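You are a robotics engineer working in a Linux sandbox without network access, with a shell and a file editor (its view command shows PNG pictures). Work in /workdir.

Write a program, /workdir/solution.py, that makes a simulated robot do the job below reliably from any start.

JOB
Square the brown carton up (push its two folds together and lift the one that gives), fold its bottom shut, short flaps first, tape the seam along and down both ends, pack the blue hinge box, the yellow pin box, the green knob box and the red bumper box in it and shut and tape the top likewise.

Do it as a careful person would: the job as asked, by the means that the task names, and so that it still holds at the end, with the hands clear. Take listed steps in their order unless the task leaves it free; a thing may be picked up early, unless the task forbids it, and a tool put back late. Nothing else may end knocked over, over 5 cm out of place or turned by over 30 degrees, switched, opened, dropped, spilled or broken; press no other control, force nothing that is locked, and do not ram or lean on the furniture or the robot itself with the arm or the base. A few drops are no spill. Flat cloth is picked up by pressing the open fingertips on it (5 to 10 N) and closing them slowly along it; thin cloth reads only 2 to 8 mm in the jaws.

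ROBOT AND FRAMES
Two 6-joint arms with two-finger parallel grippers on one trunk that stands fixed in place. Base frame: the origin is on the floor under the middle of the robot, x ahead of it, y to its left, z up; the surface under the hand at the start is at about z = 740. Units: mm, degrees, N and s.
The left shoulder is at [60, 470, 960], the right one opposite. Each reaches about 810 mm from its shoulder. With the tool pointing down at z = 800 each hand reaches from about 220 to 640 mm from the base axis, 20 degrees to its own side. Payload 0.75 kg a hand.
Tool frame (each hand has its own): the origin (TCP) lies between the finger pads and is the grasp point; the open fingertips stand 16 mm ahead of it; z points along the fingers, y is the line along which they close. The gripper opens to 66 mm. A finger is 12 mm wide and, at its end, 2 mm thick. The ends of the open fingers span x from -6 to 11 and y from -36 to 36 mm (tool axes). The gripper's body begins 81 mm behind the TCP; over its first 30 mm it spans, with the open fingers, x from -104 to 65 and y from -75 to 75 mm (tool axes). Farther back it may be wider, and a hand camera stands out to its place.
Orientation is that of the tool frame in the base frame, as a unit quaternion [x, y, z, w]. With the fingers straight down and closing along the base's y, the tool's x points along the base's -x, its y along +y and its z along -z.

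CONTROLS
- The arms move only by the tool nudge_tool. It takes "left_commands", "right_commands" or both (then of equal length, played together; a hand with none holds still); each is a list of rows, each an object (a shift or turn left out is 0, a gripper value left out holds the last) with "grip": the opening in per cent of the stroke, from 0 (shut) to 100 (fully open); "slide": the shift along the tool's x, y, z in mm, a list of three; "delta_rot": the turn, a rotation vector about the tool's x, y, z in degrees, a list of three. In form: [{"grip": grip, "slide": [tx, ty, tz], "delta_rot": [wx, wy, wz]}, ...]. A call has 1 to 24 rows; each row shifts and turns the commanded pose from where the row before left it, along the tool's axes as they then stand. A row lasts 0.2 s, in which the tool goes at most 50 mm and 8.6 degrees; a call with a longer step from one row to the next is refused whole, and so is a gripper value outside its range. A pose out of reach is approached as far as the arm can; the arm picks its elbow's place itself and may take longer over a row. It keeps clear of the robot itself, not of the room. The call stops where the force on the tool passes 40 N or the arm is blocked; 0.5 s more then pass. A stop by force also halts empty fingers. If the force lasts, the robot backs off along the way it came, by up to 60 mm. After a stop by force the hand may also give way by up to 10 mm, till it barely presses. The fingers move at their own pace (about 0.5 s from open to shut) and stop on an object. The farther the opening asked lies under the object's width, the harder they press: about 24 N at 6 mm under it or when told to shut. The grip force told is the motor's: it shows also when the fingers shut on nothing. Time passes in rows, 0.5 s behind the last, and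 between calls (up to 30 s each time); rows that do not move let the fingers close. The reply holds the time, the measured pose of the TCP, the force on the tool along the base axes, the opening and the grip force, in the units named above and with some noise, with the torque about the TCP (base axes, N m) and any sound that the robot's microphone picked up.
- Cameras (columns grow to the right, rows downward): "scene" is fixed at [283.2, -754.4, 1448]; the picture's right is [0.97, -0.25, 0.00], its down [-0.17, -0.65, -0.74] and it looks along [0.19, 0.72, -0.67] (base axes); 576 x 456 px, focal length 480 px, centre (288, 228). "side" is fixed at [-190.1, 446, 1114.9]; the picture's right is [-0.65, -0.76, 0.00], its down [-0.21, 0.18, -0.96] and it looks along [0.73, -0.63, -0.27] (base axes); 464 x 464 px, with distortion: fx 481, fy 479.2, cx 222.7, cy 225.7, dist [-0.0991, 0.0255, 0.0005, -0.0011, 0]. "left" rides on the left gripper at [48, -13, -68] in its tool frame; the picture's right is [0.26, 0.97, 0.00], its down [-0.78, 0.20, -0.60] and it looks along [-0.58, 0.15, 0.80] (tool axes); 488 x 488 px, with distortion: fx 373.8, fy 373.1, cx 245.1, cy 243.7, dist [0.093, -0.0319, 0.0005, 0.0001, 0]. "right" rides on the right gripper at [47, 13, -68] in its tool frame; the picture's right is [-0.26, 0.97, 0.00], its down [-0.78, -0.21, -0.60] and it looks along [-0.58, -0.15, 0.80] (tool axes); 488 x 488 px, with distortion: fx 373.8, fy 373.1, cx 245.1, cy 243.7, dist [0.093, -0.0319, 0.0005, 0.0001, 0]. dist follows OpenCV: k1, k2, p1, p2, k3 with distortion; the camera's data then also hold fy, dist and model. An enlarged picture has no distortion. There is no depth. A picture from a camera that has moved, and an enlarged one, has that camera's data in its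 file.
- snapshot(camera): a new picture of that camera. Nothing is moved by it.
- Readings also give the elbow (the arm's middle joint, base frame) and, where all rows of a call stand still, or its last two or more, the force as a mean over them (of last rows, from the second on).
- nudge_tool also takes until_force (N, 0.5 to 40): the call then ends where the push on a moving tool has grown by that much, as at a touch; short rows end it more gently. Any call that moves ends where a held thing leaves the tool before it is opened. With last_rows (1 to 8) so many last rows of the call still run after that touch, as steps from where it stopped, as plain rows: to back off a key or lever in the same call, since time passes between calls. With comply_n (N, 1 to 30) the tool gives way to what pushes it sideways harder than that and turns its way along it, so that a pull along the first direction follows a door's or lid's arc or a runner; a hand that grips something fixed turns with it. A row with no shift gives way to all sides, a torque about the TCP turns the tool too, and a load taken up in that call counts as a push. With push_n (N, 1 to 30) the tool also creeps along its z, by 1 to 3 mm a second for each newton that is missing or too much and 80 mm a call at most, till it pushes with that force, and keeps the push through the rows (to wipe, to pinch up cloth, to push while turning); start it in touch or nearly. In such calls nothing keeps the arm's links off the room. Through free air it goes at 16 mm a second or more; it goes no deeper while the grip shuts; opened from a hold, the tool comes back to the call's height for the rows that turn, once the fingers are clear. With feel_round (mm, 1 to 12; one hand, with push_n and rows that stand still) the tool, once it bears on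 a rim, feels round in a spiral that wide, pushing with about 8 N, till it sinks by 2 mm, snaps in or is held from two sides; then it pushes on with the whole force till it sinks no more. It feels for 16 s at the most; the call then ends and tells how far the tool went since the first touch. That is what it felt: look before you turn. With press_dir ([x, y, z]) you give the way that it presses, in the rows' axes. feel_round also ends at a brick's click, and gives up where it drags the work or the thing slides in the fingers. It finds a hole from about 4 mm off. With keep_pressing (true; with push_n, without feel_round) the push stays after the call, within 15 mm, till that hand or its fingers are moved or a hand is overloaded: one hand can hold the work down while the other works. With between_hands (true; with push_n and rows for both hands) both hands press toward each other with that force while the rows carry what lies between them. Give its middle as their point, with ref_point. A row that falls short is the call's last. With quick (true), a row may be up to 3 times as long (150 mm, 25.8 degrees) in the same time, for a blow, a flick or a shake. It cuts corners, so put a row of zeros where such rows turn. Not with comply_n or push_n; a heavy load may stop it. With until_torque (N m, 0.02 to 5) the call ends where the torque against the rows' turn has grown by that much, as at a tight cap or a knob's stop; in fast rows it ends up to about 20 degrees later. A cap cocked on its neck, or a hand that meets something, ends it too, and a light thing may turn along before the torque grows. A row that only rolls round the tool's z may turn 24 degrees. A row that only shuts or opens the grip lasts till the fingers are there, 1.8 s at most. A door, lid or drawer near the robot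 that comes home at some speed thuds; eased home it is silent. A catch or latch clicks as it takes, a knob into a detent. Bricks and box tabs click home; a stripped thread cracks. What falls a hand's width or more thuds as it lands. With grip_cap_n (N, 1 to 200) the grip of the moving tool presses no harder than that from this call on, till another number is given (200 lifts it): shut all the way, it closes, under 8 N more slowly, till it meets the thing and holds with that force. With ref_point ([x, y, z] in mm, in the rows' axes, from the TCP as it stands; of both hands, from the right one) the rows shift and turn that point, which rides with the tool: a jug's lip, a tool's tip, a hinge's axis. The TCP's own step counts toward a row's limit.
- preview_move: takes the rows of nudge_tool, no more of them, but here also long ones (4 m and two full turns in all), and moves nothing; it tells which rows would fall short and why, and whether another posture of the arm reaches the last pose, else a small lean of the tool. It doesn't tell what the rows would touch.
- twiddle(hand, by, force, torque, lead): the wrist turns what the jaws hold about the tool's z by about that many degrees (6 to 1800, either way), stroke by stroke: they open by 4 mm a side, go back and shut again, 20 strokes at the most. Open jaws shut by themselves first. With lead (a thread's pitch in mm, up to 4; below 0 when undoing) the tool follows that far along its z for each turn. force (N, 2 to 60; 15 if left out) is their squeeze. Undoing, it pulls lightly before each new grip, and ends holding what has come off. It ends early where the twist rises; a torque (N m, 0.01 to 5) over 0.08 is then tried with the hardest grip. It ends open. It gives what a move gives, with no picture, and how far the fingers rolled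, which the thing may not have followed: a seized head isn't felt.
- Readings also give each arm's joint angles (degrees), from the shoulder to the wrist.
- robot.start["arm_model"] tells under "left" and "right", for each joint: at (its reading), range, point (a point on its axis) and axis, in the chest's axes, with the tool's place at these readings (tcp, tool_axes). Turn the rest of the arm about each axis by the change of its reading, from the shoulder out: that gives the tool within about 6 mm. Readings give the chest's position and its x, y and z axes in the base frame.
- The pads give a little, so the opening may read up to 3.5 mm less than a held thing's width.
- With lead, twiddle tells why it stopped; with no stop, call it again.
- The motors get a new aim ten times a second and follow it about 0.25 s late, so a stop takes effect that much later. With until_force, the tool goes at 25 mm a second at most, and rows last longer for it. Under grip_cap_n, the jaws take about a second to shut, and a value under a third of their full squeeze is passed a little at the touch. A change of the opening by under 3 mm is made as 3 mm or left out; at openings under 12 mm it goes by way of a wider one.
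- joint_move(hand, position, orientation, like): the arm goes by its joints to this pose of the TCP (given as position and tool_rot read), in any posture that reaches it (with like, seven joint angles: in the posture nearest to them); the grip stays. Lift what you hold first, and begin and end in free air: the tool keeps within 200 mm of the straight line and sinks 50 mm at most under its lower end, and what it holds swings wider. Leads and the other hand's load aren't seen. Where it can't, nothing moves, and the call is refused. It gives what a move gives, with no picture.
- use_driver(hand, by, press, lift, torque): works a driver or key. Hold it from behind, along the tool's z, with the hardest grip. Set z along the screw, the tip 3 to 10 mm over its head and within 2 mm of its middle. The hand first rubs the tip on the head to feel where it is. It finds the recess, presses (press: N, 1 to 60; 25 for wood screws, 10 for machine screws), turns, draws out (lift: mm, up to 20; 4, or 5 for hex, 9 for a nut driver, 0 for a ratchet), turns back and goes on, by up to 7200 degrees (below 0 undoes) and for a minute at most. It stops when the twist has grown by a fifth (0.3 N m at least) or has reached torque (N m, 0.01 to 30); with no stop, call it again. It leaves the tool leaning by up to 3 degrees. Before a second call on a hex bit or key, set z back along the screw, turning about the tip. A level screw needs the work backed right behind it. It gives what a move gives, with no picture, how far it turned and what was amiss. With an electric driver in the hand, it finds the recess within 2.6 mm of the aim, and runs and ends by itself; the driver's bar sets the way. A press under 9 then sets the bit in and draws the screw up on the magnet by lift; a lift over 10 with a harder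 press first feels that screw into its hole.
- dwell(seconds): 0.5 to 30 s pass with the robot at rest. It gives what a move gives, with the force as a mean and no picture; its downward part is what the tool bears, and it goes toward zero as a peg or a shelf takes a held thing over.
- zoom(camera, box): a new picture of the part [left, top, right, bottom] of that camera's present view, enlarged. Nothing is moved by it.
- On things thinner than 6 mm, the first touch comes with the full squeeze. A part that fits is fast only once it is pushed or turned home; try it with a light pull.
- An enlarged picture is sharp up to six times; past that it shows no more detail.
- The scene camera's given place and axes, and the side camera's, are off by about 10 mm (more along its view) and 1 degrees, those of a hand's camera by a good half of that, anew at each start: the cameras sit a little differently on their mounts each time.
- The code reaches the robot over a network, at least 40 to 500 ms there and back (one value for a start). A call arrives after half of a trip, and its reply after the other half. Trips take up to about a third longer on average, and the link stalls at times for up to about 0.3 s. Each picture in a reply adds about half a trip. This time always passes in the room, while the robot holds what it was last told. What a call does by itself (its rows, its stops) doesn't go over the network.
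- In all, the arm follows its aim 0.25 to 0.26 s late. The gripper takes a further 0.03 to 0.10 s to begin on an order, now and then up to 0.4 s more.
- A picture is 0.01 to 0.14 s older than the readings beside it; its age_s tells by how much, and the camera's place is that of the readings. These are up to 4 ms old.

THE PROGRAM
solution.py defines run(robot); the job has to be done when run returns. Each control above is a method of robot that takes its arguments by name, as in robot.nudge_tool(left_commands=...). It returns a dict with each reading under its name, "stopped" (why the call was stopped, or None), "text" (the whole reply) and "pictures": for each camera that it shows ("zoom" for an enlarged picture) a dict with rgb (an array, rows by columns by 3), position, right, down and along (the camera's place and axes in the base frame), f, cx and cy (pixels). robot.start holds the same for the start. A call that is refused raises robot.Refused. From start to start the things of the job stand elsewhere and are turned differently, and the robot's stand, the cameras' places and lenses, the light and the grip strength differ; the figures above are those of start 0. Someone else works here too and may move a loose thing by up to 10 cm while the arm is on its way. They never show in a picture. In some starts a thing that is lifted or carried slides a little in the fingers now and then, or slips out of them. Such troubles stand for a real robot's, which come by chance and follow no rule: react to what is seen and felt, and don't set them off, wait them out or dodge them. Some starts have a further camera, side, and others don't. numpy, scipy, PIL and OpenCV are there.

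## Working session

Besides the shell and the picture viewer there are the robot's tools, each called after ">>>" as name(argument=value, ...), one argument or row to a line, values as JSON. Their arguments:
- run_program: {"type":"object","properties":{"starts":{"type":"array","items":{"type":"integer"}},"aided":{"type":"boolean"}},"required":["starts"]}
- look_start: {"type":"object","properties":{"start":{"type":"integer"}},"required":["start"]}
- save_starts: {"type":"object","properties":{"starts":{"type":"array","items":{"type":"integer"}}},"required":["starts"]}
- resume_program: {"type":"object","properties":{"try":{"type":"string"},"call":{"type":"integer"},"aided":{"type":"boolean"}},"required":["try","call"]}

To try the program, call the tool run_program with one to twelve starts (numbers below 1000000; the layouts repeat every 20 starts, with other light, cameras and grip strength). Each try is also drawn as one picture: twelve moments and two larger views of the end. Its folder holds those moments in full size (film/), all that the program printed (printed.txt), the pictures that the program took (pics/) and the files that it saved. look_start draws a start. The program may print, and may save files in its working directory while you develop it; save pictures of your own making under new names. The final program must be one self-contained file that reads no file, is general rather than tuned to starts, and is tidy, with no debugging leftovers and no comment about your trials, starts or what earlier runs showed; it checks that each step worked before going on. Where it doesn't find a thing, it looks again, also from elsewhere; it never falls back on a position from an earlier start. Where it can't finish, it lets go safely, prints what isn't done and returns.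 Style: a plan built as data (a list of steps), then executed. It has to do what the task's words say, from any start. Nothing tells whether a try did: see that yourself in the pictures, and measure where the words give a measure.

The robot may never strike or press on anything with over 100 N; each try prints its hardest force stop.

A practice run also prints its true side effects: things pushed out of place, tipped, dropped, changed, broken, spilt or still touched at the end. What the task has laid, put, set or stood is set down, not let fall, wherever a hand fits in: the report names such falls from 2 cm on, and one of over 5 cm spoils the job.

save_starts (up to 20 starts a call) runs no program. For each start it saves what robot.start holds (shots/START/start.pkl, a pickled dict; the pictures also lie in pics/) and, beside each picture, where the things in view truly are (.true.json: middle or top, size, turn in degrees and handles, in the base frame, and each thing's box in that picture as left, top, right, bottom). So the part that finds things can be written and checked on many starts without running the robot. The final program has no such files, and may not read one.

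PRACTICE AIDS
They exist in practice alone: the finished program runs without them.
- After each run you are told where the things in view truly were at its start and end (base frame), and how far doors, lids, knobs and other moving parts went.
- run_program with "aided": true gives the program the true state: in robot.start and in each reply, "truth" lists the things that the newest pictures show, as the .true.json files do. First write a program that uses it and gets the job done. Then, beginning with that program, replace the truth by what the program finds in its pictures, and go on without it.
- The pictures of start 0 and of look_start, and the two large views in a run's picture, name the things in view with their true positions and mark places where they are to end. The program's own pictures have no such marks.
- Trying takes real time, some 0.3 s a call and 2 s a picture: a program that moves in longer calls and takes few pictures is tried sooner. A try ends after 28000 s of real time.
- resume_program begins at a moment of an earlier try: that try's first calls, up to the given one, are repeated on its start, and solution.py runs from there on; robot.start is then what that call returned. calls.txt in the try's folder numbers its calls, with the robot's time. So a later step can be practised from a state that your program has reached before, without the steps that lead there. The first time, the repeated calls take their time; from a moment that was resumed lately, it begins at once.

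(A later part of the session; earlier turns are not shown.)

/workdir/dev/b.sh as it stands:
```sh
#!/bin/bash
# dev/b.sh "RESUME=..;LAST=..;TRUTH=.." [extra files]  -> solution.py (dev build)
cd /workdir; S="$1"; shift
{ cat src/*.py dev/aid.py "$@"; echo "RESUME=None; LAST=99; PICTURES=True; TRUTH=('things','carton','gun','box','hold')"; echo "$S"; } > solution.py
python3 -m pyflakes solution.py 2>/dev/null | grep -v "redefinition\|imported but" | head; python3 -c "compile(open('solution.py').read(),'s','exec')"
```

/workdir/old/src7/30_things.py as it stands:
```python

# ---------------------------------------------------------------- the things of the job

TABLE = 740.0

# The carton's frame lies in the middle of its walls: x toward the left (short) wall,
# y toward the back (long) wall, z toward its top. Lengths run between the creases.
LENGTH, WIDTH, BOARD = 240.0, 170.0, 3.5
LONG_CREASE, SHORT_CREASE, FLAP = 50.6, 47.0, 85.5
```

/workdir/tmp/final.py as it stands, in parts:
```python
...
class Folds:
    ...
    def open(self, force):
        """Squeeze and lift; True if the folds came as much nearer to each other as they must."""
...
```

View /workdir/tmp/a.png

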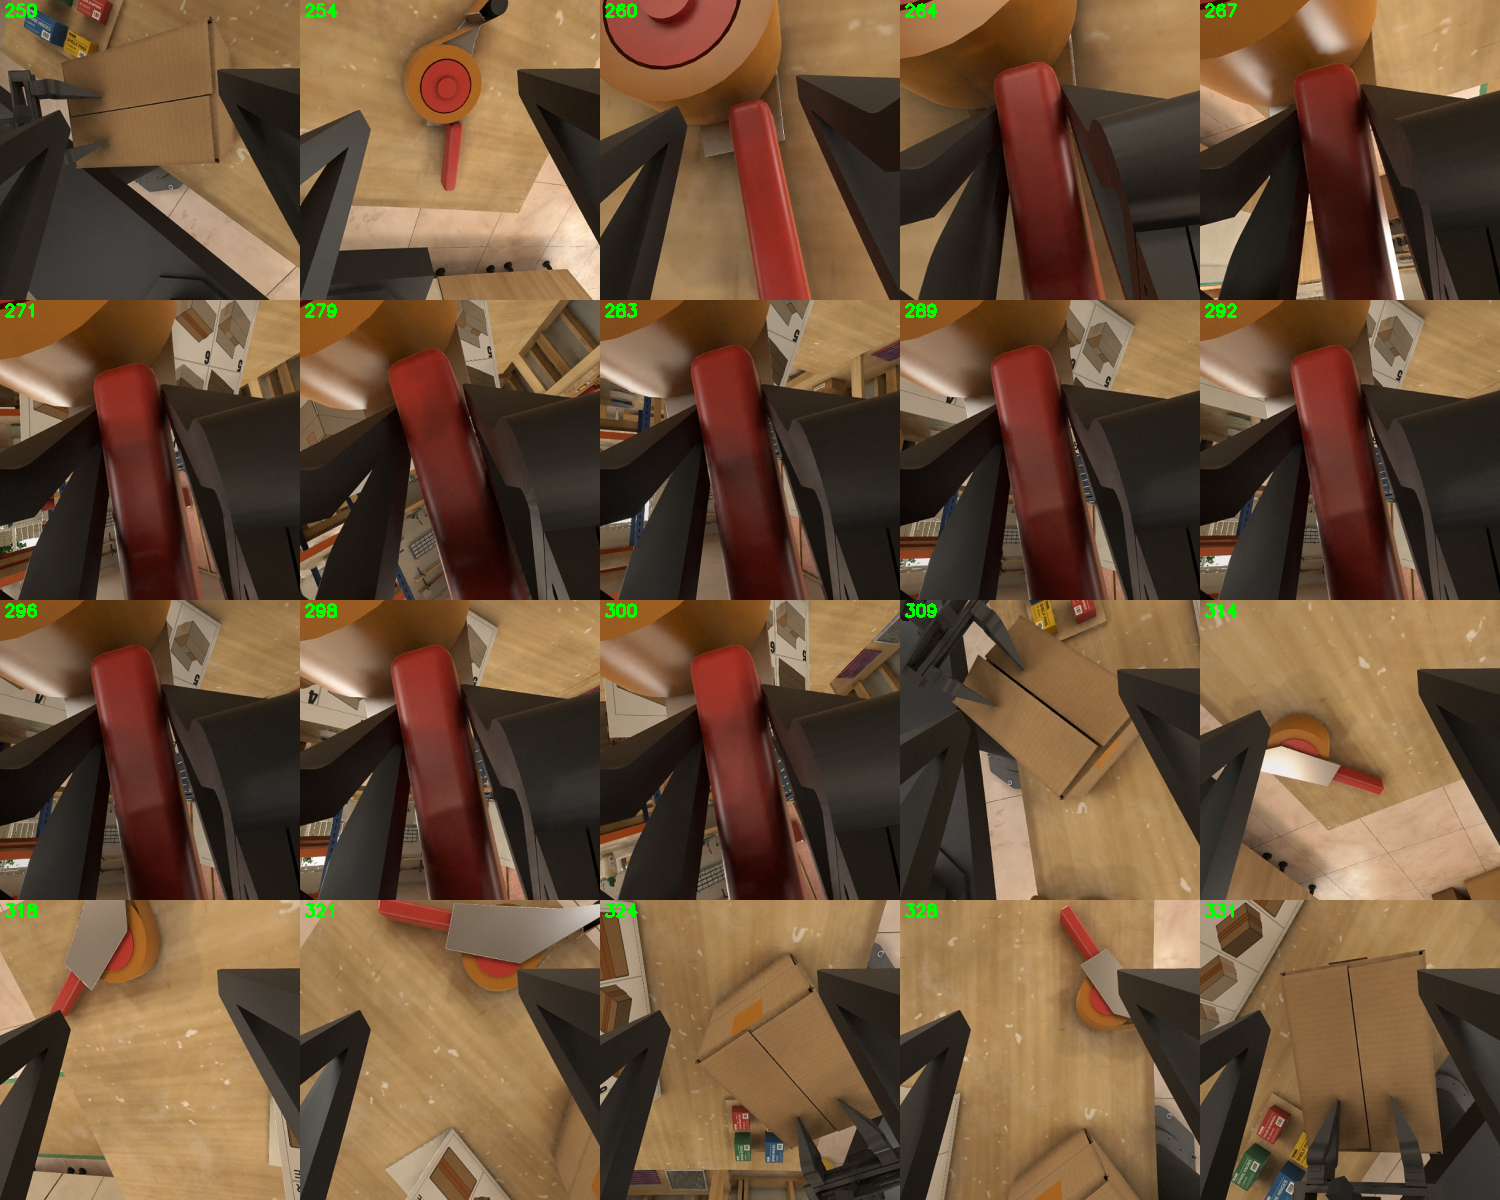

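```bash
cd /workdir && grep -n snapshot runs/103_start374/calls.txt | cut -d: -f2 | awk '{printf "%s@%s ", $1, $2}' | cut -c1-900; echo; ls runs/103_start374/film; cat src/40_see.py
```

```text
6@9.5 10@17.9 13@21.1 16@27.4 19@33.0 22@36.2 26@43.4 29@48.4 32@54.2 35@58.0 38@63.9 41@68.1 45@78.7 49@91.1 52@98.5 55@107.1 68@134.4 81@160.8 105@214.3 126@258.0 129@264.1 143@299.1 154@321.2 174@352.0 193@378.4 214@418.6 217@423.2 223@431.8 227@436.3 230@444.5 233@452.9 241@461.6 245@469.4 250@474.6 253@479.0 257@482.6 259@485.2 261@488.6 269@504.3 274@512.0 278@518.4 281@522.4 284@525.9 287@529.7 290@533.7 293@539.0 296@545.5 299@550.1 300@551.1 310@577.9 315@585.1 318@588.9 321@592.6 324@597.6 327@602.2 330@606.1 333@610.4 336@615.7 339@620.5 340@621.5 350@647.5 355@654.8 358@658.6 361@662.4 364@667.5 367@672.1 370@676.1 373@680.3 376@685.6 379@690.5 380@691.4 390@717.2 395@724.4 398@728.2 401@732.0 404@736.9 407@741.4 410@745.1 413@749.3 416@754.6 419@759.8 420@760.8 430@786.8 435@794.0 438@797.8 441@801.8 444@806.9 447@811.5 450@815.4 453@819.6 456@825.0 459@829.8 460@830.8 467@8

00_0s.png
01_26s.png
02_68s.png
03_106s.png
04_156s.png
05_204s.png
06_288s.png
07_360s.png
08_501s.png
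09_620s.png
10_810s.png
11_866s.png


# ---------------------------------------------------------------- looking

def viewpoints(rig, hand, points, distance, but):
    """Postures from which a hand's camera has a free view of these points, the handiest first."""
    arm, target, postures, costs = rig.arms[hand], points.mean(0), [], []
    for bearing, slope, roll in product(range(0, 360, 30), (50, 65, 80), range(0, 360, 45)):
        along = -rz(bearing) @ ry(-slope) @ X
        camera = Pose(target - distance * along, axes(along, y=-Z) @ rz(roll) @ rx(-9))
        for room, q in arm.ways([camera @ arm.camera.inv()]):
            if room > 8 and abs(q[4]) > 15:
                postures.append(q)
                costs.append(np.abs(q - rig.joints(hand)) @ (2, 1, 1, 0.5, 0.5, 0.4) + 3 * abs(slope - 65))
    found, solids, other = [], rig.solids(but), rig.balls(OTHER[hand])
    for q, cost, room in zip(postures, costs, rig.clearance(hand, postures) if postures else []):
        if room > 35:
            eye = (arm.tool(q) @ arm.camera).p
            found.append((cost + 1000 * (behind_balls(eye, points, *other) | behind(eye, points, solids)).mean(), q))
    return [q for _, q in sorted(found, key=lambda pair: pair[0])]


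def look_at(rig, hand, points, eyes, but=(), distance=280):
    """A picture of these points, taken well away from the `eyes` so far, or None if there is no such place."""
    distance = max(distance, 2.1 * np.linalg.norm(points - points.mean(0), axis=1).max())
    if rig.width(hand) < 60:
        rig.grip(hand, 66)
    for q in viewpoints(rig, hand, points, distance, but):
        eye = (rig.arms[hand].tool(q) @ rig.arms[hand].camera).p
        if all(norm(eye - other) > distance / 3 for other in eyes):
            eyes.append(eye)
            rig.go(hand, q)
            rig.wait()
            return Picture(rig.look(hand))
    return None


def recognise(picture, thing, around=None, to_beat=0.0):
    """Update a thing from a picture; it is sought near where it was, or widely around a spot.

    Returns how well it fits there, or 0 if it is not seen.
    """
    if around is None:
        found = picture.locate(thing, 114, range(-30, 31, 5))
    else:
        found = picture.locate(thing.moved(np.r_[(around - thing.pose.p)[:2], 0, 0, 0, 0]), 240, thing.turns)
    quality, (table, half) = picture.quality(found), FURNITURE["table"].solids()[0]
    overhang = (np.abs(corners(found.solids()) - table.p) - half)[:, :2].max(0)
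    if quality < max(thing.plain, to_beat) or (overhang > (70, 0)).any():
        return 0.0
    vars(thing).update(vars(found))
    thing.rest()
    return quality


def find(job, things, hands=HANDS):
    """Look over the table, part by part and from new sides each round, till all these things are seen."""
    rig, seen = job.rig, dict.fromkeys(things, 0.0)
    parts = [(hand, vec(450, y, TABLE), []) for hand, y in (("left", 130), ("right", -220), ("right", -560))]
    for _ in range(3):
        for hand, spot, eyes in parts:
            doubtful = [thing for thing in things if seen[thing] < thing.sure]
            picture = doubtful and hand in hands and look_at(rig, hand, spot + CORNERS * (160, 160, 0), eyes)
            if picture:
                for thing in doubtful:
                    seen[thing] = recognise(picture, thing, spot, seen[thing]) or seen[thing]
                # The gun's red handle looks much like a box.
                seen.update({box: 0.0 for box in things if isinstance(box, Box) and job.gun.covers(box.pose.p)})
                if hand == "left":
                    rig.park(hand)
        if all(seen.values()):
            return
    raise Failed(f"the {min(seen, key=seen.get).name} is nowhere to be seen")


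def see(job, thing, hand="right"):
    """Look at a thing till a picture bears out what is known of it; returns its pose."""
    eyes = []
    for attempt in range(5):
        expected = thing.lines()
        picture = look_at(job.rig, hand, corners(thing.solids()), eyes, but=(thing.name,))
        if picture and recognise(picture, thing):
            if np.linalg.norm(thing.lines() - expected, axis=-1).max() < 35:
                return thing.pose
        elif attempt == 2:
            find(job, [thing], [h for h in HANDS if h == hand or job.rig.parked(h)])
            eyes = []
    raise Failed(f"the {thing.name} is not to be seen as it should be")


def glance(job, thing, hand):
    """Look at a thing from close by, where the hand is; True if it is still about where it was."""
    picture = Picture(job.rig.look(hand))
    starts = [thing.moved(np.r_[shift, 0, 0, 0]) for shift in [0 * X, *CORNERS * (4, 4, 6)]]
    found = picture.polish(max((picture.fit(start) for start in starts), key=picture.quality))
    if picture.quality(found) < thing.plain or max(found.pose.gap(thing.pose)) > 14:
        return False
    thing.pose = placed(*found.pose.p, found.pose.yaw)
    return True


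def take(job, hand, thing, choose, opening, squeeze):
    """Grip a thing from above, with a last look on the way down, since it may have been moved meanwhile.

    `choose()` gives the tool's pose on the thing and the poses that are to follow; its last answer is returned.
    """
    rig = job.rig
    for _ in range(5):
        see(job, thing, hand)
        grasp, onward = choose()
        rig.grip(hand, opening, grip_cap_n=200)
        rig.travel(hand, thing.pose @ grasp + 90 * Z, thing.pose @ grasp, *onward)
        rig.move(hand, thing.pose @ grasp + 45 * Z, step=20)
        rig.settle([hand], 1.2)
        rig.wait()
        if glance(job, thing, hand):
            rig.move(hand, thing.pose @ grasp + 30 * Z, thing.pose @ grasp, step=10)
            note(job, "at the thing")
            if abs(rig.grip(hand, 0, grip_cap_n=squeeze) - thing.breadth) < 5:
                rig.blocks.pop(thing.name, None)
                return grasp, onward
            rig.grip(hand, opening, grip_cap_n=200)
        rig.move(hand, rig.aimed(hand) + 70 * Z, step=20)
    raise Failed(f"the {hand} hand does not get hold of the {thing.name}")


def table_height(spots):
    """The level at which most of the spots on the table lie."""
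    levels = spots[(np.abs(spots - (600, -230, TABLE)) < (330, 550, 12)).all(1), 2]
    if len(levels) < 20:
        return TABLE
    near = np.abs(levels - levels[:, None]) < 1.5
    return levels[near[near.sum(1).argmax()]].mean()


def standing_board(spots):
    """The room that the instruction board takes, from the spots that were matched above the table."""
    spots = spots[(spots[:, 2] > TABLE + 70) & (np.abs(spots - (700, -230, 900)) < (400, 600, 250)).all(1)]
    if len(spots) < 30:
        return Thing(Pose())
    for _ in range(5):
        middle, (_, _, R) = spots.mean(0), np.linalg.svd(spots - spots.mean(0), full_matrices=False)
        off = np.abs((spots - middle) @ R[2])
        spots = spots[off < max(8, 2 * off.mean())]
    R = axes(R[2], x=-Z)
    low, high = np.percentile((spots - middle) @ R, (0.5, 99.5), axis=0)
    return Thing(Pose(middle, R), cuboid(low - (35, 35, 6), high + (130, 35, 6)))


def fit_hold(job, view):
    """How the gun lies in the fingers, or None if it is not seen there; its springy twist is not kept."""
    tool = Pose(R=Gun.GRASP.R)
    view.pose, view.robot = tool @ job.rig.arms["right"].camera, (np.zeros((0, 3)), np.zeros(0))
    picture, was = Picture(view), Handle(tool @ job.hold @ Pose(Gun.GRASP.p))
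    random, best = np.random.default_rng(0), was
    for width in (0.2, 0.5, 1, 1, 1.4):
        starts = [was.moved(width * random.normal(size=6) * (7, 0, 3, 0, 9, 0) + (0, 0, 0, -roll * twist, 0, twist))
                  for twist in np.linspace(-14, 14, 9) for roll in (0, 0.8)]
        best = max([best] + [picture.fit(start, (24, 10, 4)) for start in starts], key=picture.quality)
        best = picture.fit(best, (6, 3))
        if picture.quality(best) > 0.225:
            break
    if picture.quality(best) < Handle.plain:
        return None
    roll, pivot, twist = turn_of(best.pose.R)
    if np.hypot(roll, twist) < 6:
        job.hold = tool.inv() @ Pose(best.pose.p * (1, 0, 1), ry(pivot)) @ Pose(-Gun.GRASP.p)
    return tool.inv() @ best.pose @ Pose(-Gun.GRASP.p)


def see_roller(job):
    """Look at the gun in the hand; returns where its roller is, from the middle of the carton's shut end."""
    gun = fit_hold(job, job.rig.look("right"))
    if gun is None:
        raise Failed("the tape gun has slipped")
    return (job.carton.pose.inv() @ job.rig.pose("right") @ gun)(Gun.ROLLER) - Carton.LID * Z
```

```bash
cd /workdir && cat > dev/ends.py <<'EOF'
"""dev/ends.py RUNPREFIX n : the n-th last .. pictures of each try (tape checks of the top)"""
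import cv2, sys, glob, numpy as np, os
rows = []
for d in sorted(glob.glob(f'/workdir/runs/{sys.argv[1]}_start*')):
    if 'Done' not in open(d + '/printed.txt').read(): continue
    p = sorted(glob.glob(d + '/pics/*.png'), key=lambda f: int(os.path.basename(f).split('_')[0]))
    lefts = [i for i, f in enumerate(p) if f.endswith('_left.png')]
    i = lefts[-1]
    ims = [p[i - 1], p[i]]
    t = [cv2.resize(cv2.imread(f), (300, 300), interpolation=cv2.INTER_AREA) for f in ims]
    cv2.putText(t[0], d.split('_start')[1], (4, 18), 0, 0.7, (0, 255, 0), 2)
    rows.append(np.hstack(t))
while len(rows) % 3: rows.append(rows[0] * 0)
cv2.imwrite('/workdir/tmp/a.png', np.vstack([np.hstack(rows[i:i + 3]) for i in range(0, len(rows), 3)]))
EOF
python3 dev/ends.py 103; echo ok
```

```text
ok
```

View /workdir/tmp/a.png

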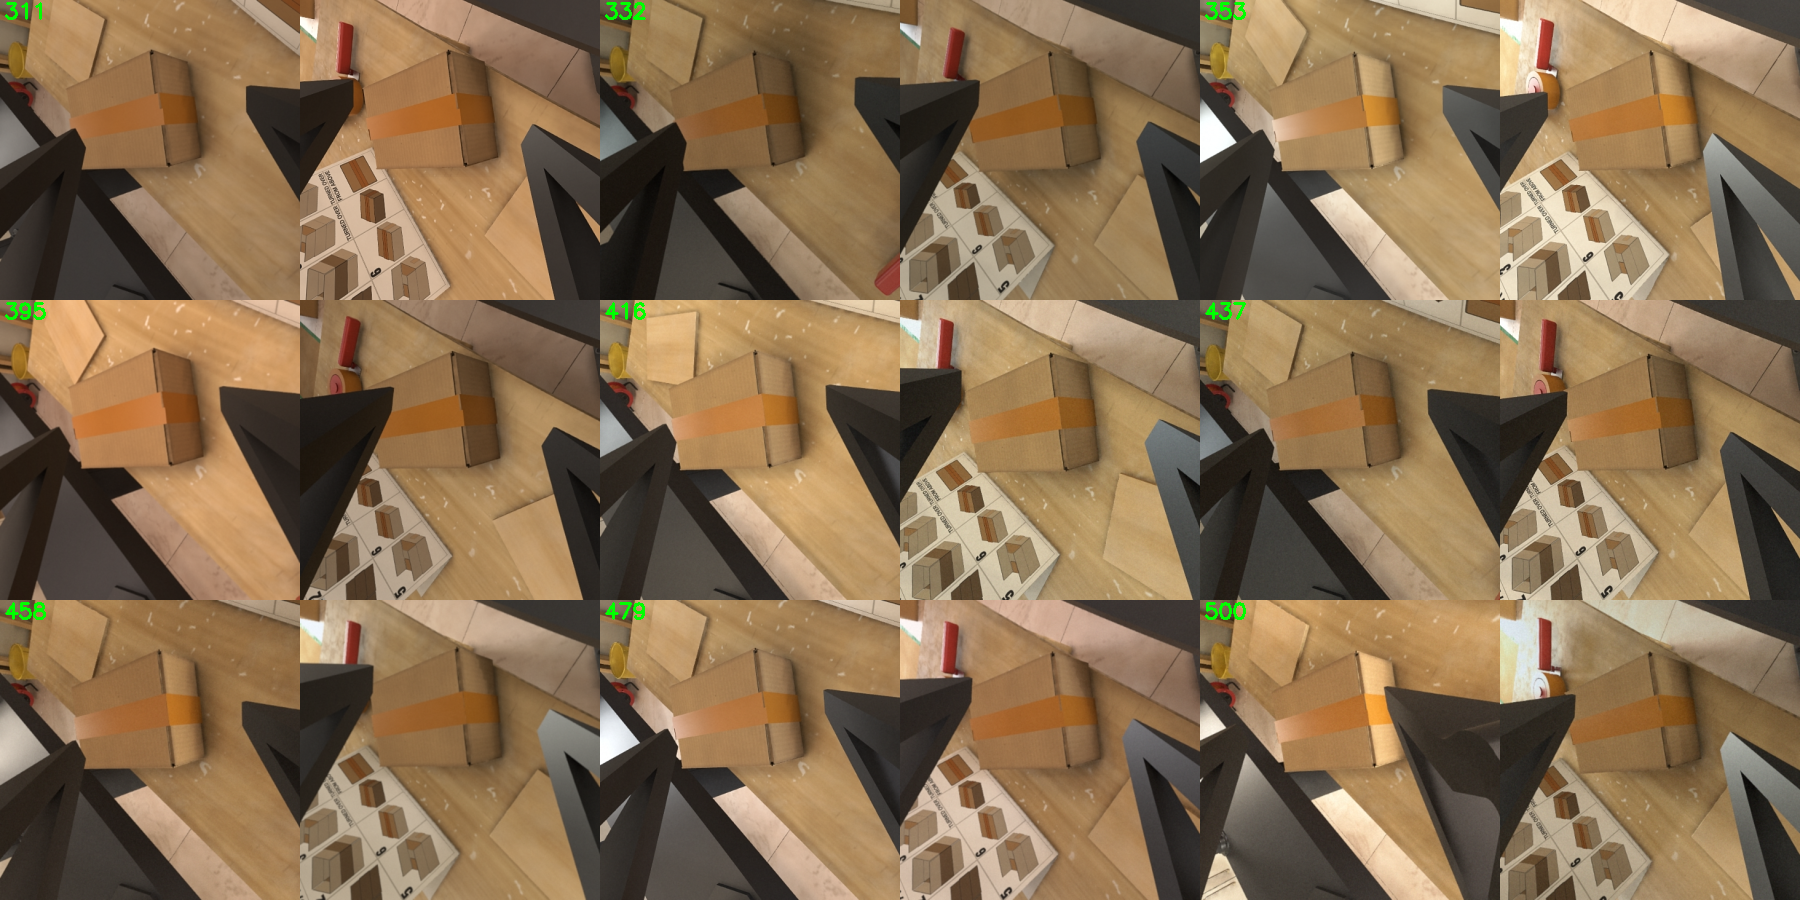

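```bash
cd /workdir && cat dev/aid.py && dev/b.sh "PICTURES=False;MAXFAIL=3" && tail -3 solution.py
```

```text
# ---- development overlay
import os, pickle, time, sys, warnings
warnings.filterwarnings('ignore', 'Optimal')
np.set_printoptions(precision=1, suppress=True, linewidth=200)
DRY = 'dry' in globals()
class Counting:
    def __init__(s, robot, n=0):
        s._r = robot; s.n = n; s.start = robot.start; s.Refused = robot.Refused; s.truth = robot.start.get('truth'); s.peak = 0
    def __getattr__(s, name):
        f = getattr(s._r, name)
        def g(**kw):
            s.n += 1; r = f(**kw)
            if r.get('truth'): s.truth = r['truth']
            s.peak = max([s.peak] + [norm(r[h + '_wrist_force']) for h in HANDS if h + '_wrist_force' in r])
            if r.get('stopped'): say(f'   #{s.n} STOPPED: {r["stopped"]}', True)
            for k in r:
                if 'sound' in k or 'heard' in k: say(f'   #{s.n} {k} {r[k]}')
            odd = [l for l in r.get('text', '').splitlines() if not l.startswith(('clock', 'left_', 'right_', 'left joints', 'right joints', 'chest', 'heard', 'truth', 'stops so far')) and name in ('nudge_tool', 'joint_move')]
            if odd and not r.get('stopped'): say(f'   #{s.n} text: {str(odd)[:300]}')
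            return r
        return g
def say(s, loud=False):
    s = s.replace(', ', ',')
    if DRY: return
    with open('notes.txt', 'a') as f: f.write(s + '\n')
    if loud: print(s)
class _P(pickle.Pickler):
    def persistent_id(s, o):
        if isinstance(o, type) and globals().get(o.__name__) is o and o.__name__ != 'Rotation': return 'c:' + o.__name__
        if isinstance(o, Counting): return 'robot'
        if isinstance(o, np.ndarray) and o.dtype == np.uint8 and o.ndim == 3: return b'png' + cv2.imencode('.png', o)[1].tobytes()
def dump(name, job, obj):
    if DRY: return
    with open(name, 'wb') as f: pickle.dump(job.rig.robot.n, f); _P(f, 4).dump(obj)
def undump(path, robot=None):
    with open(path, 'rb') as f:
        n = pickle.load(f); c = Counting(robot, n) if robot else None
        class U(pickle.Unpickler):
            def persistent_load(s, i):
                if isinstance(i, bytes): return cv2.imdecode(np.frombuffer(i[3:], np.uint8), 1)
                return c if i == 'robot' else globals()[i[2:]]
        return U(f).load()
def short_names(truth): return {t['name'].replace('brown carton ', '').replace('brown ', ''): t for t in truth or []}
def things(job): return short_names(job.rig.robot.truth)
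def true_carton(T, guess):
    th = 90.
    for n in ('left wall', 'right wall'):
        if n in T: th = T[n]['now']
    if 'back wall' in T: th = 180 - T['back wall']['now']
    d = vec(-cos(th), sin(th), 0); n = vec(sin(th), cos(th), 0)
    W = {'front': -85 * d - Y * 1.75, 'back': 85 * d + Y * 1.75, 'left': 120 * X + 1.75 * n, 'right': -120 * X - 1.75 * n}
    A = []; B = []
    for k, w in W.items():
        t = T.get('carton' if k == 'front' else k + ' wall')
        if t: A.append(w); B.append(t['centre'])
        for e, s in (('top', 1), ('bottom', -1)):
            t = T.get(f'{k} {e} flap')
            if t: A.append(w + Z * s * (50.6 if k in ('front', 'back') else 47)); B.append(t['pivot'])
    if len(A) < 3: return None
    A = np.array(A); B = np.array(B); R = Rotation.align_vectors(B - B.mean(0), A - A.mean(0))[0].as_matrix()
    K = Pose(B.mean(0) - R @ A.mean(0), R)
    top = guess is not None and np.mean(guess.lower) > 45
    names = ('left', 'back', 'right', 'front') if top else ('left', 'front', 'right', 'back')
    upper = [T.get(f"{k} {'top' if top else 'bottom'} flap", {}).get('now', guess.upper[i] if guess else 0) for i, k in enumerate(names)]
    return Carton(K if top else K @ Pose(R=rx(180)), th - 90 if top else 90 - th, upper, 90. if top else 0.)
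def level(P):
    if abs(P.R[2, 2]) > .7: return placed(*P.p, P.yaw)
    return placed(*P.p, P.yaw, -90)
def true_hold(job, T, twisted=False):
    t = T.get('red tape gun')
    if t is None: return None
    P = job.rig.pose('right').inv(); c = P(t['centre']); d = c - P(t['handles'][0])
    w = -unit(np.cross(d, Y)); u = turn(-w * atan2(17, 93.4)) @ unit(d); H = Pose(c, np.column_stack([u, np.cross(w, u), w]))
    v = H.R[:, 1]
    return H if twisted else H.turned(np.degrees(np.cross(v, np.sign(v[1]) * Y)), np.zeros(3))
def true_flat(t): return placed(*t['centre'][:2], t['foot_top_z'][0], t['yaw'])
def force(rig, h):
    arm = rig.arms[h]; q = arm.read_joints(rig.reply); aim = arm.joints(rig.sent[h], rig.aim[h])
    if aim is None: return np.zeros(3)
    J = np.column_stack([arm.give(q + arm.zero, e) for e in np.eye(3)]); d = aim - q - arm.sag(q + arm.zero) - arm.FRICTION * rig.trend[h]
    w = 1 / (arm.FRICTION + 0.1); return np.linalg.lstsq(J * w[:, None], d * w, rcond=None)[0]
def ints(v): return str(np.round(v).astype(int).tolist())
def record(job, kind, view, **more):
    dump(f'see_{job.rig.robot.n:03d}_{kind}.pk', job, dict(job=job, view=view, truth=job.rig.robot.truth, **more))
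def note(job, text, *cams):
    rig = job.rig
    if DRY: return
    T = things(job); s = f'#{rig.robot.n} {text}'
    for h in HANDS:
        if norm(rig.joints(h) - rig.PARKED[h]) > 9 and norm(rig.pose(h).p - job.carton.pose.p) < 450: s += f" {h[0].upper()}e{ints(rig.pose(h).p - rig.aimed(h).p)} f{ints(force(rig, h))} w{rig.width(h):.0f}"
    c = true_carton(T, job.carton)
    if c:
        s += f" | d{ints(job.carton.pose.R.T @ (c.pose.p - job.carton.pose.p))} r{ints(turn_of(job.carton.pose.R.T @ c.pose.R))} k{c.skew:.0f} u{ints(c.upper)}"
    if c and text.startswith('tips'):
        s += ''.join(f" {h[0]}{ints(c.pose.inv()(rig.pose(h)([vec(3, k * (rig.width(h) / 2 + 1), 16) for k in (1, -1)])))}" for h in HANDS if not rig.parked(h)) + f' low{corners(c.solids())[:, 2].min() - TABLE:.0f}'
    if job.hold is not None and true_hold(job, T) and c:
        H = true_hold(job, T, True); g = true_hold(job, T).inv(); G = rig.pose('right') @ H; u = c.pose.R.T @ G.R[:, 0]
        s += f" | roller{ints(c.pose.inv()(G(Gun.ROLLER)) - Carton.LID * Z)} lean{atan2(-u[0], -u[2]):.0f}"
    for n, b in job.boxes.items():
        if n not in rig.blocks and n in T and c and text.startswith(('set down', 'out')): s += f" {n[0]}{ints(c.pose.inv()(T[n]['centre']))}t{T[n]['tilt']}"
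    say(s)
    if PICTURES:
        for h in cams: record(job, 'note' + h[0], rig.look(h), text=text)
def show_state(job):
    T = things(job); c = true_carton(T, job.carton)
    return f"{ints(c.pose.p)} yaw{c.pose.yaw:.0f} k{c.skew:.0f} u{ints(c.upper)}" if c else ''
REAL = {k: globals().get(k) for k in ('recognise', 'fit_hold', 'fit_joint_zeros', 'standing_board')}
JOB = []
def true_pose(job, thing):
    T = things(job)
    if thing.name == 'carton':
        c = true_carton(T, thing); return c and c.pose
    t = T.get('red tape gun' if thing.name == 'tape gun' else thing.name)
    return t and true_flat(t) + 29 * Z * (thing.name == 'tape gun')
def recognise(picture, thing, around=None, to_beat=0.):
    job = JOB[0]
    if DRY:
        if around is not None: thing.pose = level(true_pose(job, thing) or placed(470, -560, 769, 5))
        return 0 if to_beat else 0.5
    record(job, thing.name.split()[0], picture.view, thing=thing, around=around); before = thing.pose; t = time.time()
    ok = REAL['recognise'](picture, thing, around, to_beat); P = true_pose(job, thing)
    if not ok and around is not None: return ok
    s = f'#{job.rig.robot.n} saw {thing.name.split()[0]} q{ok:.2f} at{ints(thing.pose.p)} {thing.pose.yaw:.0f}'
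    if around is None: s += f' moved{ints((thing.pose.p - before.p)[:2])} {wrap(thing.pose.yaw - before.yaw):.0f}'
    if P: s += f' err{ints(thing.pose.p - P.p)} {wrap(thing.pose.yaw - P.yaw, 180):.1f}'
    if P and thing.name == 'carton': c = true_carton(things(job), thing); s += f' k{thing.skew:.0f}/{c.skew:.0f} u{ints(thing.upper)}/{ints(c.upper)}'
    say(s); return ok
def fit_hold(job, view):
    if DRY: return job.hold
    record(job, 'hold', view)
    H = REAL['fit_hold'](job, view); g = job.hold.inv()
    note(job, f"hold{ints(g.p)} phi{atan2(-g.R[2, 2], g.R[0, 2]):.0f} " + (f"tw{np.degrees(np.arcsin(H.inv().R[0, 1])):.0f} roller{ints((job.carton.pose.inv() @ job.rig.pose('right') @ H)(Gun.ROLLER) - Carton.LID * Z)}" if H else 'LOST')); return H
def fit_joint_zeros(rig, views, pairs):
    if DRY: return {'a': 999}
    dump('survey.pk', JOB[0], dict(job=JOB[0], views=views, pairs=pairs)); REAL['fit_joint_zeros'](rig, views, pairs); n = len(pairs)
    say(f"   calibrated {n} {rig.arms['left'].zero} {rig.arms['right'].zero}"); return n
def standing_board(spots):
    if DRY: return Thing(Pose((615, -230, 740), ry(18)), cuboid((0, -240, -5), (120, 240, 285)))
    b = REAL['standing_board'](spots); c = corners(b.solids()) if b.parts else np.zeros((1, 3)); say(f'   board {ints(c.min(0))} {ints(c.max(0))}'); return b
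_glance = glance
def glance(job, thing, hand):
    if DRY: return True
    rig = job.rig; look = rig.look; before = thing.pose; seen = []
    rig.look = lambda h: seen.append(look(h)) or seen[0]
    was = copy(thing); ok = _glance(job, thing, hand); del rig.look; P = true_pose(job, thing)
    record(job, 'glance', seen[0], thing=was)
    say(f'#{rig.robot.n} glance {thing.name.split()[0]} {ok} q{Picture(seen[0]).quality(thing):.2f} moved{ints(thing.pose.p - before.p)} {wrap(thing.pose.yaw - before.yaw):.0f}' + (f' err{ints(thing.pose.p - P.p)} {wrap(thing.pose.yaw - P.yaw, 180):.1f}' if P else ''))
    return ok
if DRY: unrolling = lambda rig: True; Picture.painted = lambda s, p, t: np.ones(len(p), bool)
_tape_shows = tape_shows
def tape_shows(picture, carton, points):
    if DRY: return True
    ok = _tape_shows(picture, carton, points); m, *s = [picture.redness(carton.pose(points + y * Y)) for y in (0, 40, -40)]
    say(f'   tape {ok} {ints(100 * (m - np.max(s, 0)))}'); return ok
class Enough(Exception): pass
_run, _let_go, _PLAN = run, let_go, PLAN
def let_go(job):
    say(f'#{job.rig.robot.n} let go'); note(job, 'failed')
    if not DRY: dump(f'f{job.rig.robot.n}.ck', job, (job, NOW[0], 'fail'))
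    if DRY or len(FAILS) > MAXFAIL: raise Enough
    _let_go(job); note(job, 'let go done')
NOW = [0]; FAILS = []; MAXFAIL = 3
def run(robot):
    global PLAN, Job
    first, failed = 0, ()
    if RESUME:
        job, first, *failed = undump(f'/workdir/runs/{RESUME}.ck', robot); job.rig.robot.truth = job.rig.reply.get('truth')
        if DRY: dry.rig = job.rig
    else: job = Job(Counting(robot))
    JOB[:] = [job]
    exec(globals().get('PATCH', ''))
    first = globals().get('FIRST', first); skip = [first]
    def wrapped(i, what, step):
        def f(job, *arguments):
            if i < skip[0]: return
            skip[0] = 0; NOW[0] = i
            if failed: failed.clear(); raise Failed('resumed')
            if i >= LAST: raise Enough
            say(f'== {i} {what}'); t = time.time(); job.rig.robot.peak = 0
            try: step(job, *arguments)
            except Failed as why:
                FAILS.append(i); say(f'FAILED {i} {what} at #{job.rig.robot.n}: {why}')
                if DRY: print('FAILED', i, what, why)
                raise
            if DRY: return dry_tell(job, f'{i} {what}')
            job.rig.wait(); dump(f'{i + 1:02d}.ck', job, (job, i + 1))
            say(f'-- {i + 1:02d}.ck call {job.rig.robot.n} {time.time() - t:.0f}s peak{job.rig.robot.peak:.0f} {show_state(job)}')
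        return f
    count = iter(range(999)); PLAN = [[(what, wrapped(next(count), what, step), *a) for what, step, *a in stage] for stage in _PLAN]
    cls = Job
    class Job_:
        def __new__(c, robot): globals()['Job'] = cls; return job
    Job = Job_
    try: _run(robot)
    except Enough: pass
    print('end', job.rig.robot.n, show_state(job))
if DRY:
    _see_roller = see_roller
    def see_roller(job):
        r = _see_roller(job)
        return vec(135, 0, r[2] - 15) if job.rig.push['right'] @ job.carton.pose.R[:, 0] < -3 else r
        return vec(135, 0, r[2] - 15) if job.rig.push['right'] @ job.carton.pose.R[:, 0] < -3 else r
RESUME=None; LAST=99; PICTURES=True; TRUTH=('things','carton','gun','box','hold')
PICTURES=False;MAXFAIL=3
```

```bash
cd /workdir && cat src/30_things.py
```

```text
# ---------------------------------------------------------------- the things of the job

TABLE = 740.0
BOARD = TABLE + 9   # the top of the board that the boxes wait on


def cuboid(low, high):
    """A solid as (its middle, its half sizes), from two corners."""
    return Pose((vec(*low) + high) / 2), (vec(*high) - low) / 2


def ring(centre, radius, count):
    """The sides of a polygon that stands for a level circle."""
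    points = np.array([centre + rz(a) @ X * radius * (1 + 3.3 / count ** 2) for a in np.linspace(0, 360, count + 1)])
    return np.stack([points[:-1], points[1:]], 1)


class Thing:
    """Something that is made of cuboids."""
    name = tint = None
    turns = range(0, 360, 8)   # in which it is sought when it is lost
    plain, sure = 0.15, 0.21   # how well it must fit a picture to count as seen, and to end a search at once

    def __init__(self, pose, *parts):
        self.pose, self.parts = pose, parts

    def solids(self):
        """The room that it takes."""
        return [(self.pose @ middle, half) for middle, half in self.parts]

    def body(self):
        """The cuboids that show in a picture."""
        return self.solids()

    def lines(self):
        return edges(self.body())

    def spots(self):
        """Points at which it shows its tint."""
        grid = list(product((-0.6, 0, 0.6), (-0.6, 0, 0.6), [1]))
        return np.vstack([pose(half * grid) for pose, half in self.body()])

    def spread(self):
        """By about how much a fit may change it, in the terms of `moved`."""
        return vec(10, 10, 2.5, 0.4, 0.4, 5)

    def hinges(self):
        return []

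    def moved(self, change):
        """A copy, shifted and turned about its origin by so much along the base's axes."""
        thing = copy(self)
        thing.pose = Pose(self.pose.p + change[:3], turn(change[3:6]) @ self.pose.R)
        return thing


class Carton(Thing):
    """The carton's walls and flaps.

    Its frame lies in the middle of the walls: z toward the end that is worked on,
    x toward the left (short) wall, y toward the near (long) wall.
    """
    SIDES = LEFT, NEAR, RIGHT, FAR = range(4)
    SHORT = [LEFT, RIGHT]
    HALF_LENGTH, HALF_WIDTH, CARD = 120.0, 85.0, 3.5   # the first two to the walls' inner faces
    LONG_CREASE, SHORT_CREASE, FLAP = 50.6, 47.0, 85.5
    END = HALF_LENGTH + CARD            # outer face of a short wall
    FLANK = HALF_WIDTH + CARD           # outer face of a long wall
    LID = LONG_CREASE + CARD / 2        # outer face of a shut end
    FLOOR = -SHORT_CREASE + CARD / 2    # inner face of the shut lower end
    RIM = LONG_CREASE + FLAP            # edge of an unfolded long flap
    FLAT = 88.0                         # the skew of the flat carton
    name, tint, turns, plain = "carton", "brown", range(-48, 49, 6), 0.125
    taped = False                       # its upper end

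    def __init__(self, pose, skew=0.0, upper=(0, 0, 0, 0), lower=0.0):
        super().__init__(pose)
        self.skew = skew
        self.upper, self.lower = vec(*upper), lower   # how far the flaps are folded in; 90 where they are held flat

    def solids(self):
        short = (self.HALF_LENGTH * X, rz(-self.skew) @ X, self.HALF_WIDTH, self.SHORT_CREASE)
        long = (self.HALF_WIDTH * rz(-self.skew) @ Y, Y, self.HALF_LENGTH, self.LONG_CREASE)
        solids = []
        for (middle, out, half, crease), sign, upper in zip((short, long) * 2, (1, 1, -1, -1), self.upper):
            wall = self.pose @ Pose(sign * (middle + out * self.CARD / 2), axes(Z, y=sign * out))
            solids.append((wall, vec(half, self.CARD / 2, crease)))
            for end, angle in ((wall, upper), (wall @ Pose(R=ry(180)), self.lower)):
                solids.append((end @ Pose(crease * Z, rx(angle)) @ Pose(self.FLAP / 2 * Z),
                               vec(half - 3, self.CARD / 2, self.FLAP / 2)))
        return solids

    def body(self):
        strip, half = cuboid((-self.HALF_LENGTH, -24, self.LID), (self.HALF_LENGTH, 24, self.LID + 2))
        return self.solids() + [(self.pose @ strip, half)] * self.taped

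    def spots(self):
        return np.array([pose(vec(0.6 * half[0], 0, -0.4 * half[2])) for pose, half in self.solids()])

    @property
    def lying(self):
        return self.pose.R[2, 1] < -0.7

    def rest(self):
        """Take the small tilts out that a fit leaves, and set it on the table."""
        self.skew = self.FLAT if self.skew > 84 else self.skew
        height = self.CARD + self.HALF_WIDTH * cos(self.skew) if self.lying else self.LID if self.lower else self.RIM
        self.pose = placed(*self.pose.p[:2], TABLE + height, self.pose.yaw, -90 * self.lying)

    def spring_back(self):
        """The hands have let go of the upper flaps."""
        if not self.taped:
            self.upper = np.minimum(self.upper, np.where(np.isin(self.SIDES, self.SHORT), 80, 0.6 * self.upper))

    def hinges(self):
        """Those that are free to spring, by their places in a change; folded flaps keep it square."""
        if not self.upper.any():
            return [] if self.lower else [6]
        return [7 + side for side in self.SIDES if self.upper[side] % 90]

    def bent(self, hinge):
        now = np.r_[self.skew, self.upper][hinge - 6]
        angles = range(-30, 90, 2) if hinge == 6 else np.clip(now + np.arange(-30, 31, 3), 2, 88)
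        return [self.moved((angle - now) * (np.arange(11) == hinge)) for angle in angles]

    def spread(self):
        return np.r_[super().spread(), 0.6 if self.skew > 80 else 2, 4, 4, 4, 4]

    def moved(self, change):
        """The change may go on with that of the skew and those of the upper flaps."""
        carton = super().moved(change)
        if len(change) > 6:
            carton.skew = self.skew + change[6]
            carton.upper = np.where(self.upper % 90, np.clip(self.upper + change[7:], 1, 89), self.upper)
            if self.lying:   # the wall that it lies on stays where it is
                carton.pose = carton.pose @ Pose(self.HALF_WIDTH * (rz(-self.skew) - rz(-carton.skew)) @ Y)
        return carton


class Gun(Thing):
    """The tape gun; in its frame x runs along the handle to the head and z is up as it lies."""
    HEIGHT = 29.0
    ROLLER, ROLLER_RADIUS = vec(141.5, -48.5, 0), 12.0
    HUB = vec(37.5, 12, 22)   # the middle of the roll's upper face
    name, tint, breadth = "tape gun", "red", 22.0
    WEIGHT, BALANCE = 3.5, vec(30, 0, 0)
    BALLS = np.array([(36, 13.5, 0, 62), (143.5, -46.5, 0, 30), (95, -25, 0, 40),
                      (-100, -15, 0, 25), (-140, -15, 0, 25)])
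    GRASP = Pose((-42, -15, 0), axes(vec(1, 0, -1), x=Z))   # the tool's pose on the handle

    def __init__(self, pose):
        super().__init__(pose, cuboid((-153, -27, -29), (-18, -2, 15)), cuboid((-18, -63, -29), (155, 68, 29)))

    def rest(self):
        self.pose = placed(*self.pose.p[:2], TABLE + self.HEIGHT, self.pose.yaw)

    def covers(self, point):
        return any((np.abs(pose.inv()(point)) < half + 10)[:2].all() for pose, half in self.solids())

    def body(self):
        middle, half = cuboid((-151, -25.5, -14), (-22.5, -4.5, 13))
        return [(self.pose @ middle, half)]

    def lines(self):
        rings = [ring(self.HUB, 37, 12), ring(self.HUB, 53.7, 16), ring(self.ROLLER + 23 * Z, 12, 6)]
        return np.vstack([super().lines(), self.pose(np.vstack(rings))])

    def spots(self):
        return self.pose([*ring(self.HUB, 24, 4)[:, 0], *[(x, -15, 5) for x in (-135, -100, -70, -40)]])


class Handle(Thing):
    """What the hand's camera sees of the gun that it holds; the frame has the gun's axes and lies at the grasp."""
    tint = "red"
    SIDES = [[(-99.6, -25.6, 6.5), (-27.3, -25.6, 6.5)], [(-27.3, -4.3, 8.5), (-99.6, -4.3, 8.5)]]
    END = [[(-24.1, -24.7, 8.1), (-20.9, -20.9, 9.9)], [(-21.3, -19, 9.9), (-21.3, -10.7, 9.9)],
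           [(-21.2, -8.9, 10.3), (-24.3, -5.4, 9.6)]]   # short but telling, so it counts three times
    OUTLINE = np.vstack([ring(Gun.HUB, 37.5, 48)[20:31], ring(Gun.HUB - 2 * Z, 37.5, 48)[20:31],
                         ring(Gun.HUB - 1.9 * Z, 53.35, 48)[20:32],
                         ring(Gun.HUB - 49.3 * Z, 53.35, 48)[[21, 22, 23, 29, 30, 31]],
                         SIDES, END, END, END]) - Gun.GRASP.p

    def lines(self):
        return self.pose(self.OUTLINE)

    def spots(self):
        return self.pose([(x, 0, 10) for x in (-20, -10, 0, 10)])

    def spread(self):
        return vec(4, 1, 3, 2, 2, 2)


class Box(Thing):
    """One of the boxes to pack; its frame lies in the middle of its underside, x along its length."""
    turns, plain, sure = range(0, 180, 10), 0.11, 0.15

    def __init__(self, name, size, seat):
        self.name, self.size, self.tint = name, vec(*size), name.split()[0]
        self.breadth = size[1]
        self.seat = seat   # its place on the carton's floor
        super().__init__(Pose(BOARD * Z), (Pose(size[2] / 2 * Z), self.size / 2))

    def spread(self):
        return vec(8, 8, 4, 0.4, 0.4, 6)

    def rest(self):
        self.pose = placed(*self.pose.p[:2], np.clip(self.pose.p[2], TABLE, BOARD), self.pose.yaw)


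BOXES = [("blue hinge box", (95, 50, 40), (30, -36)),
         ("yellow pin box", (70, 45, 30), (-62, 34)),
         ("green knob box", (80, 45, 40), (28, 35)),
         ("red bumper box", (70, 45, 25), (-62, -33))]

FURNITURE = {"table": Thing(Pose(), cuboid((255, -900, 0), (1100, 400, TABLE))),
             "stand": Thing(Pose(), cuboid((-400, -330, 0), (185, 330, 840)))}
```

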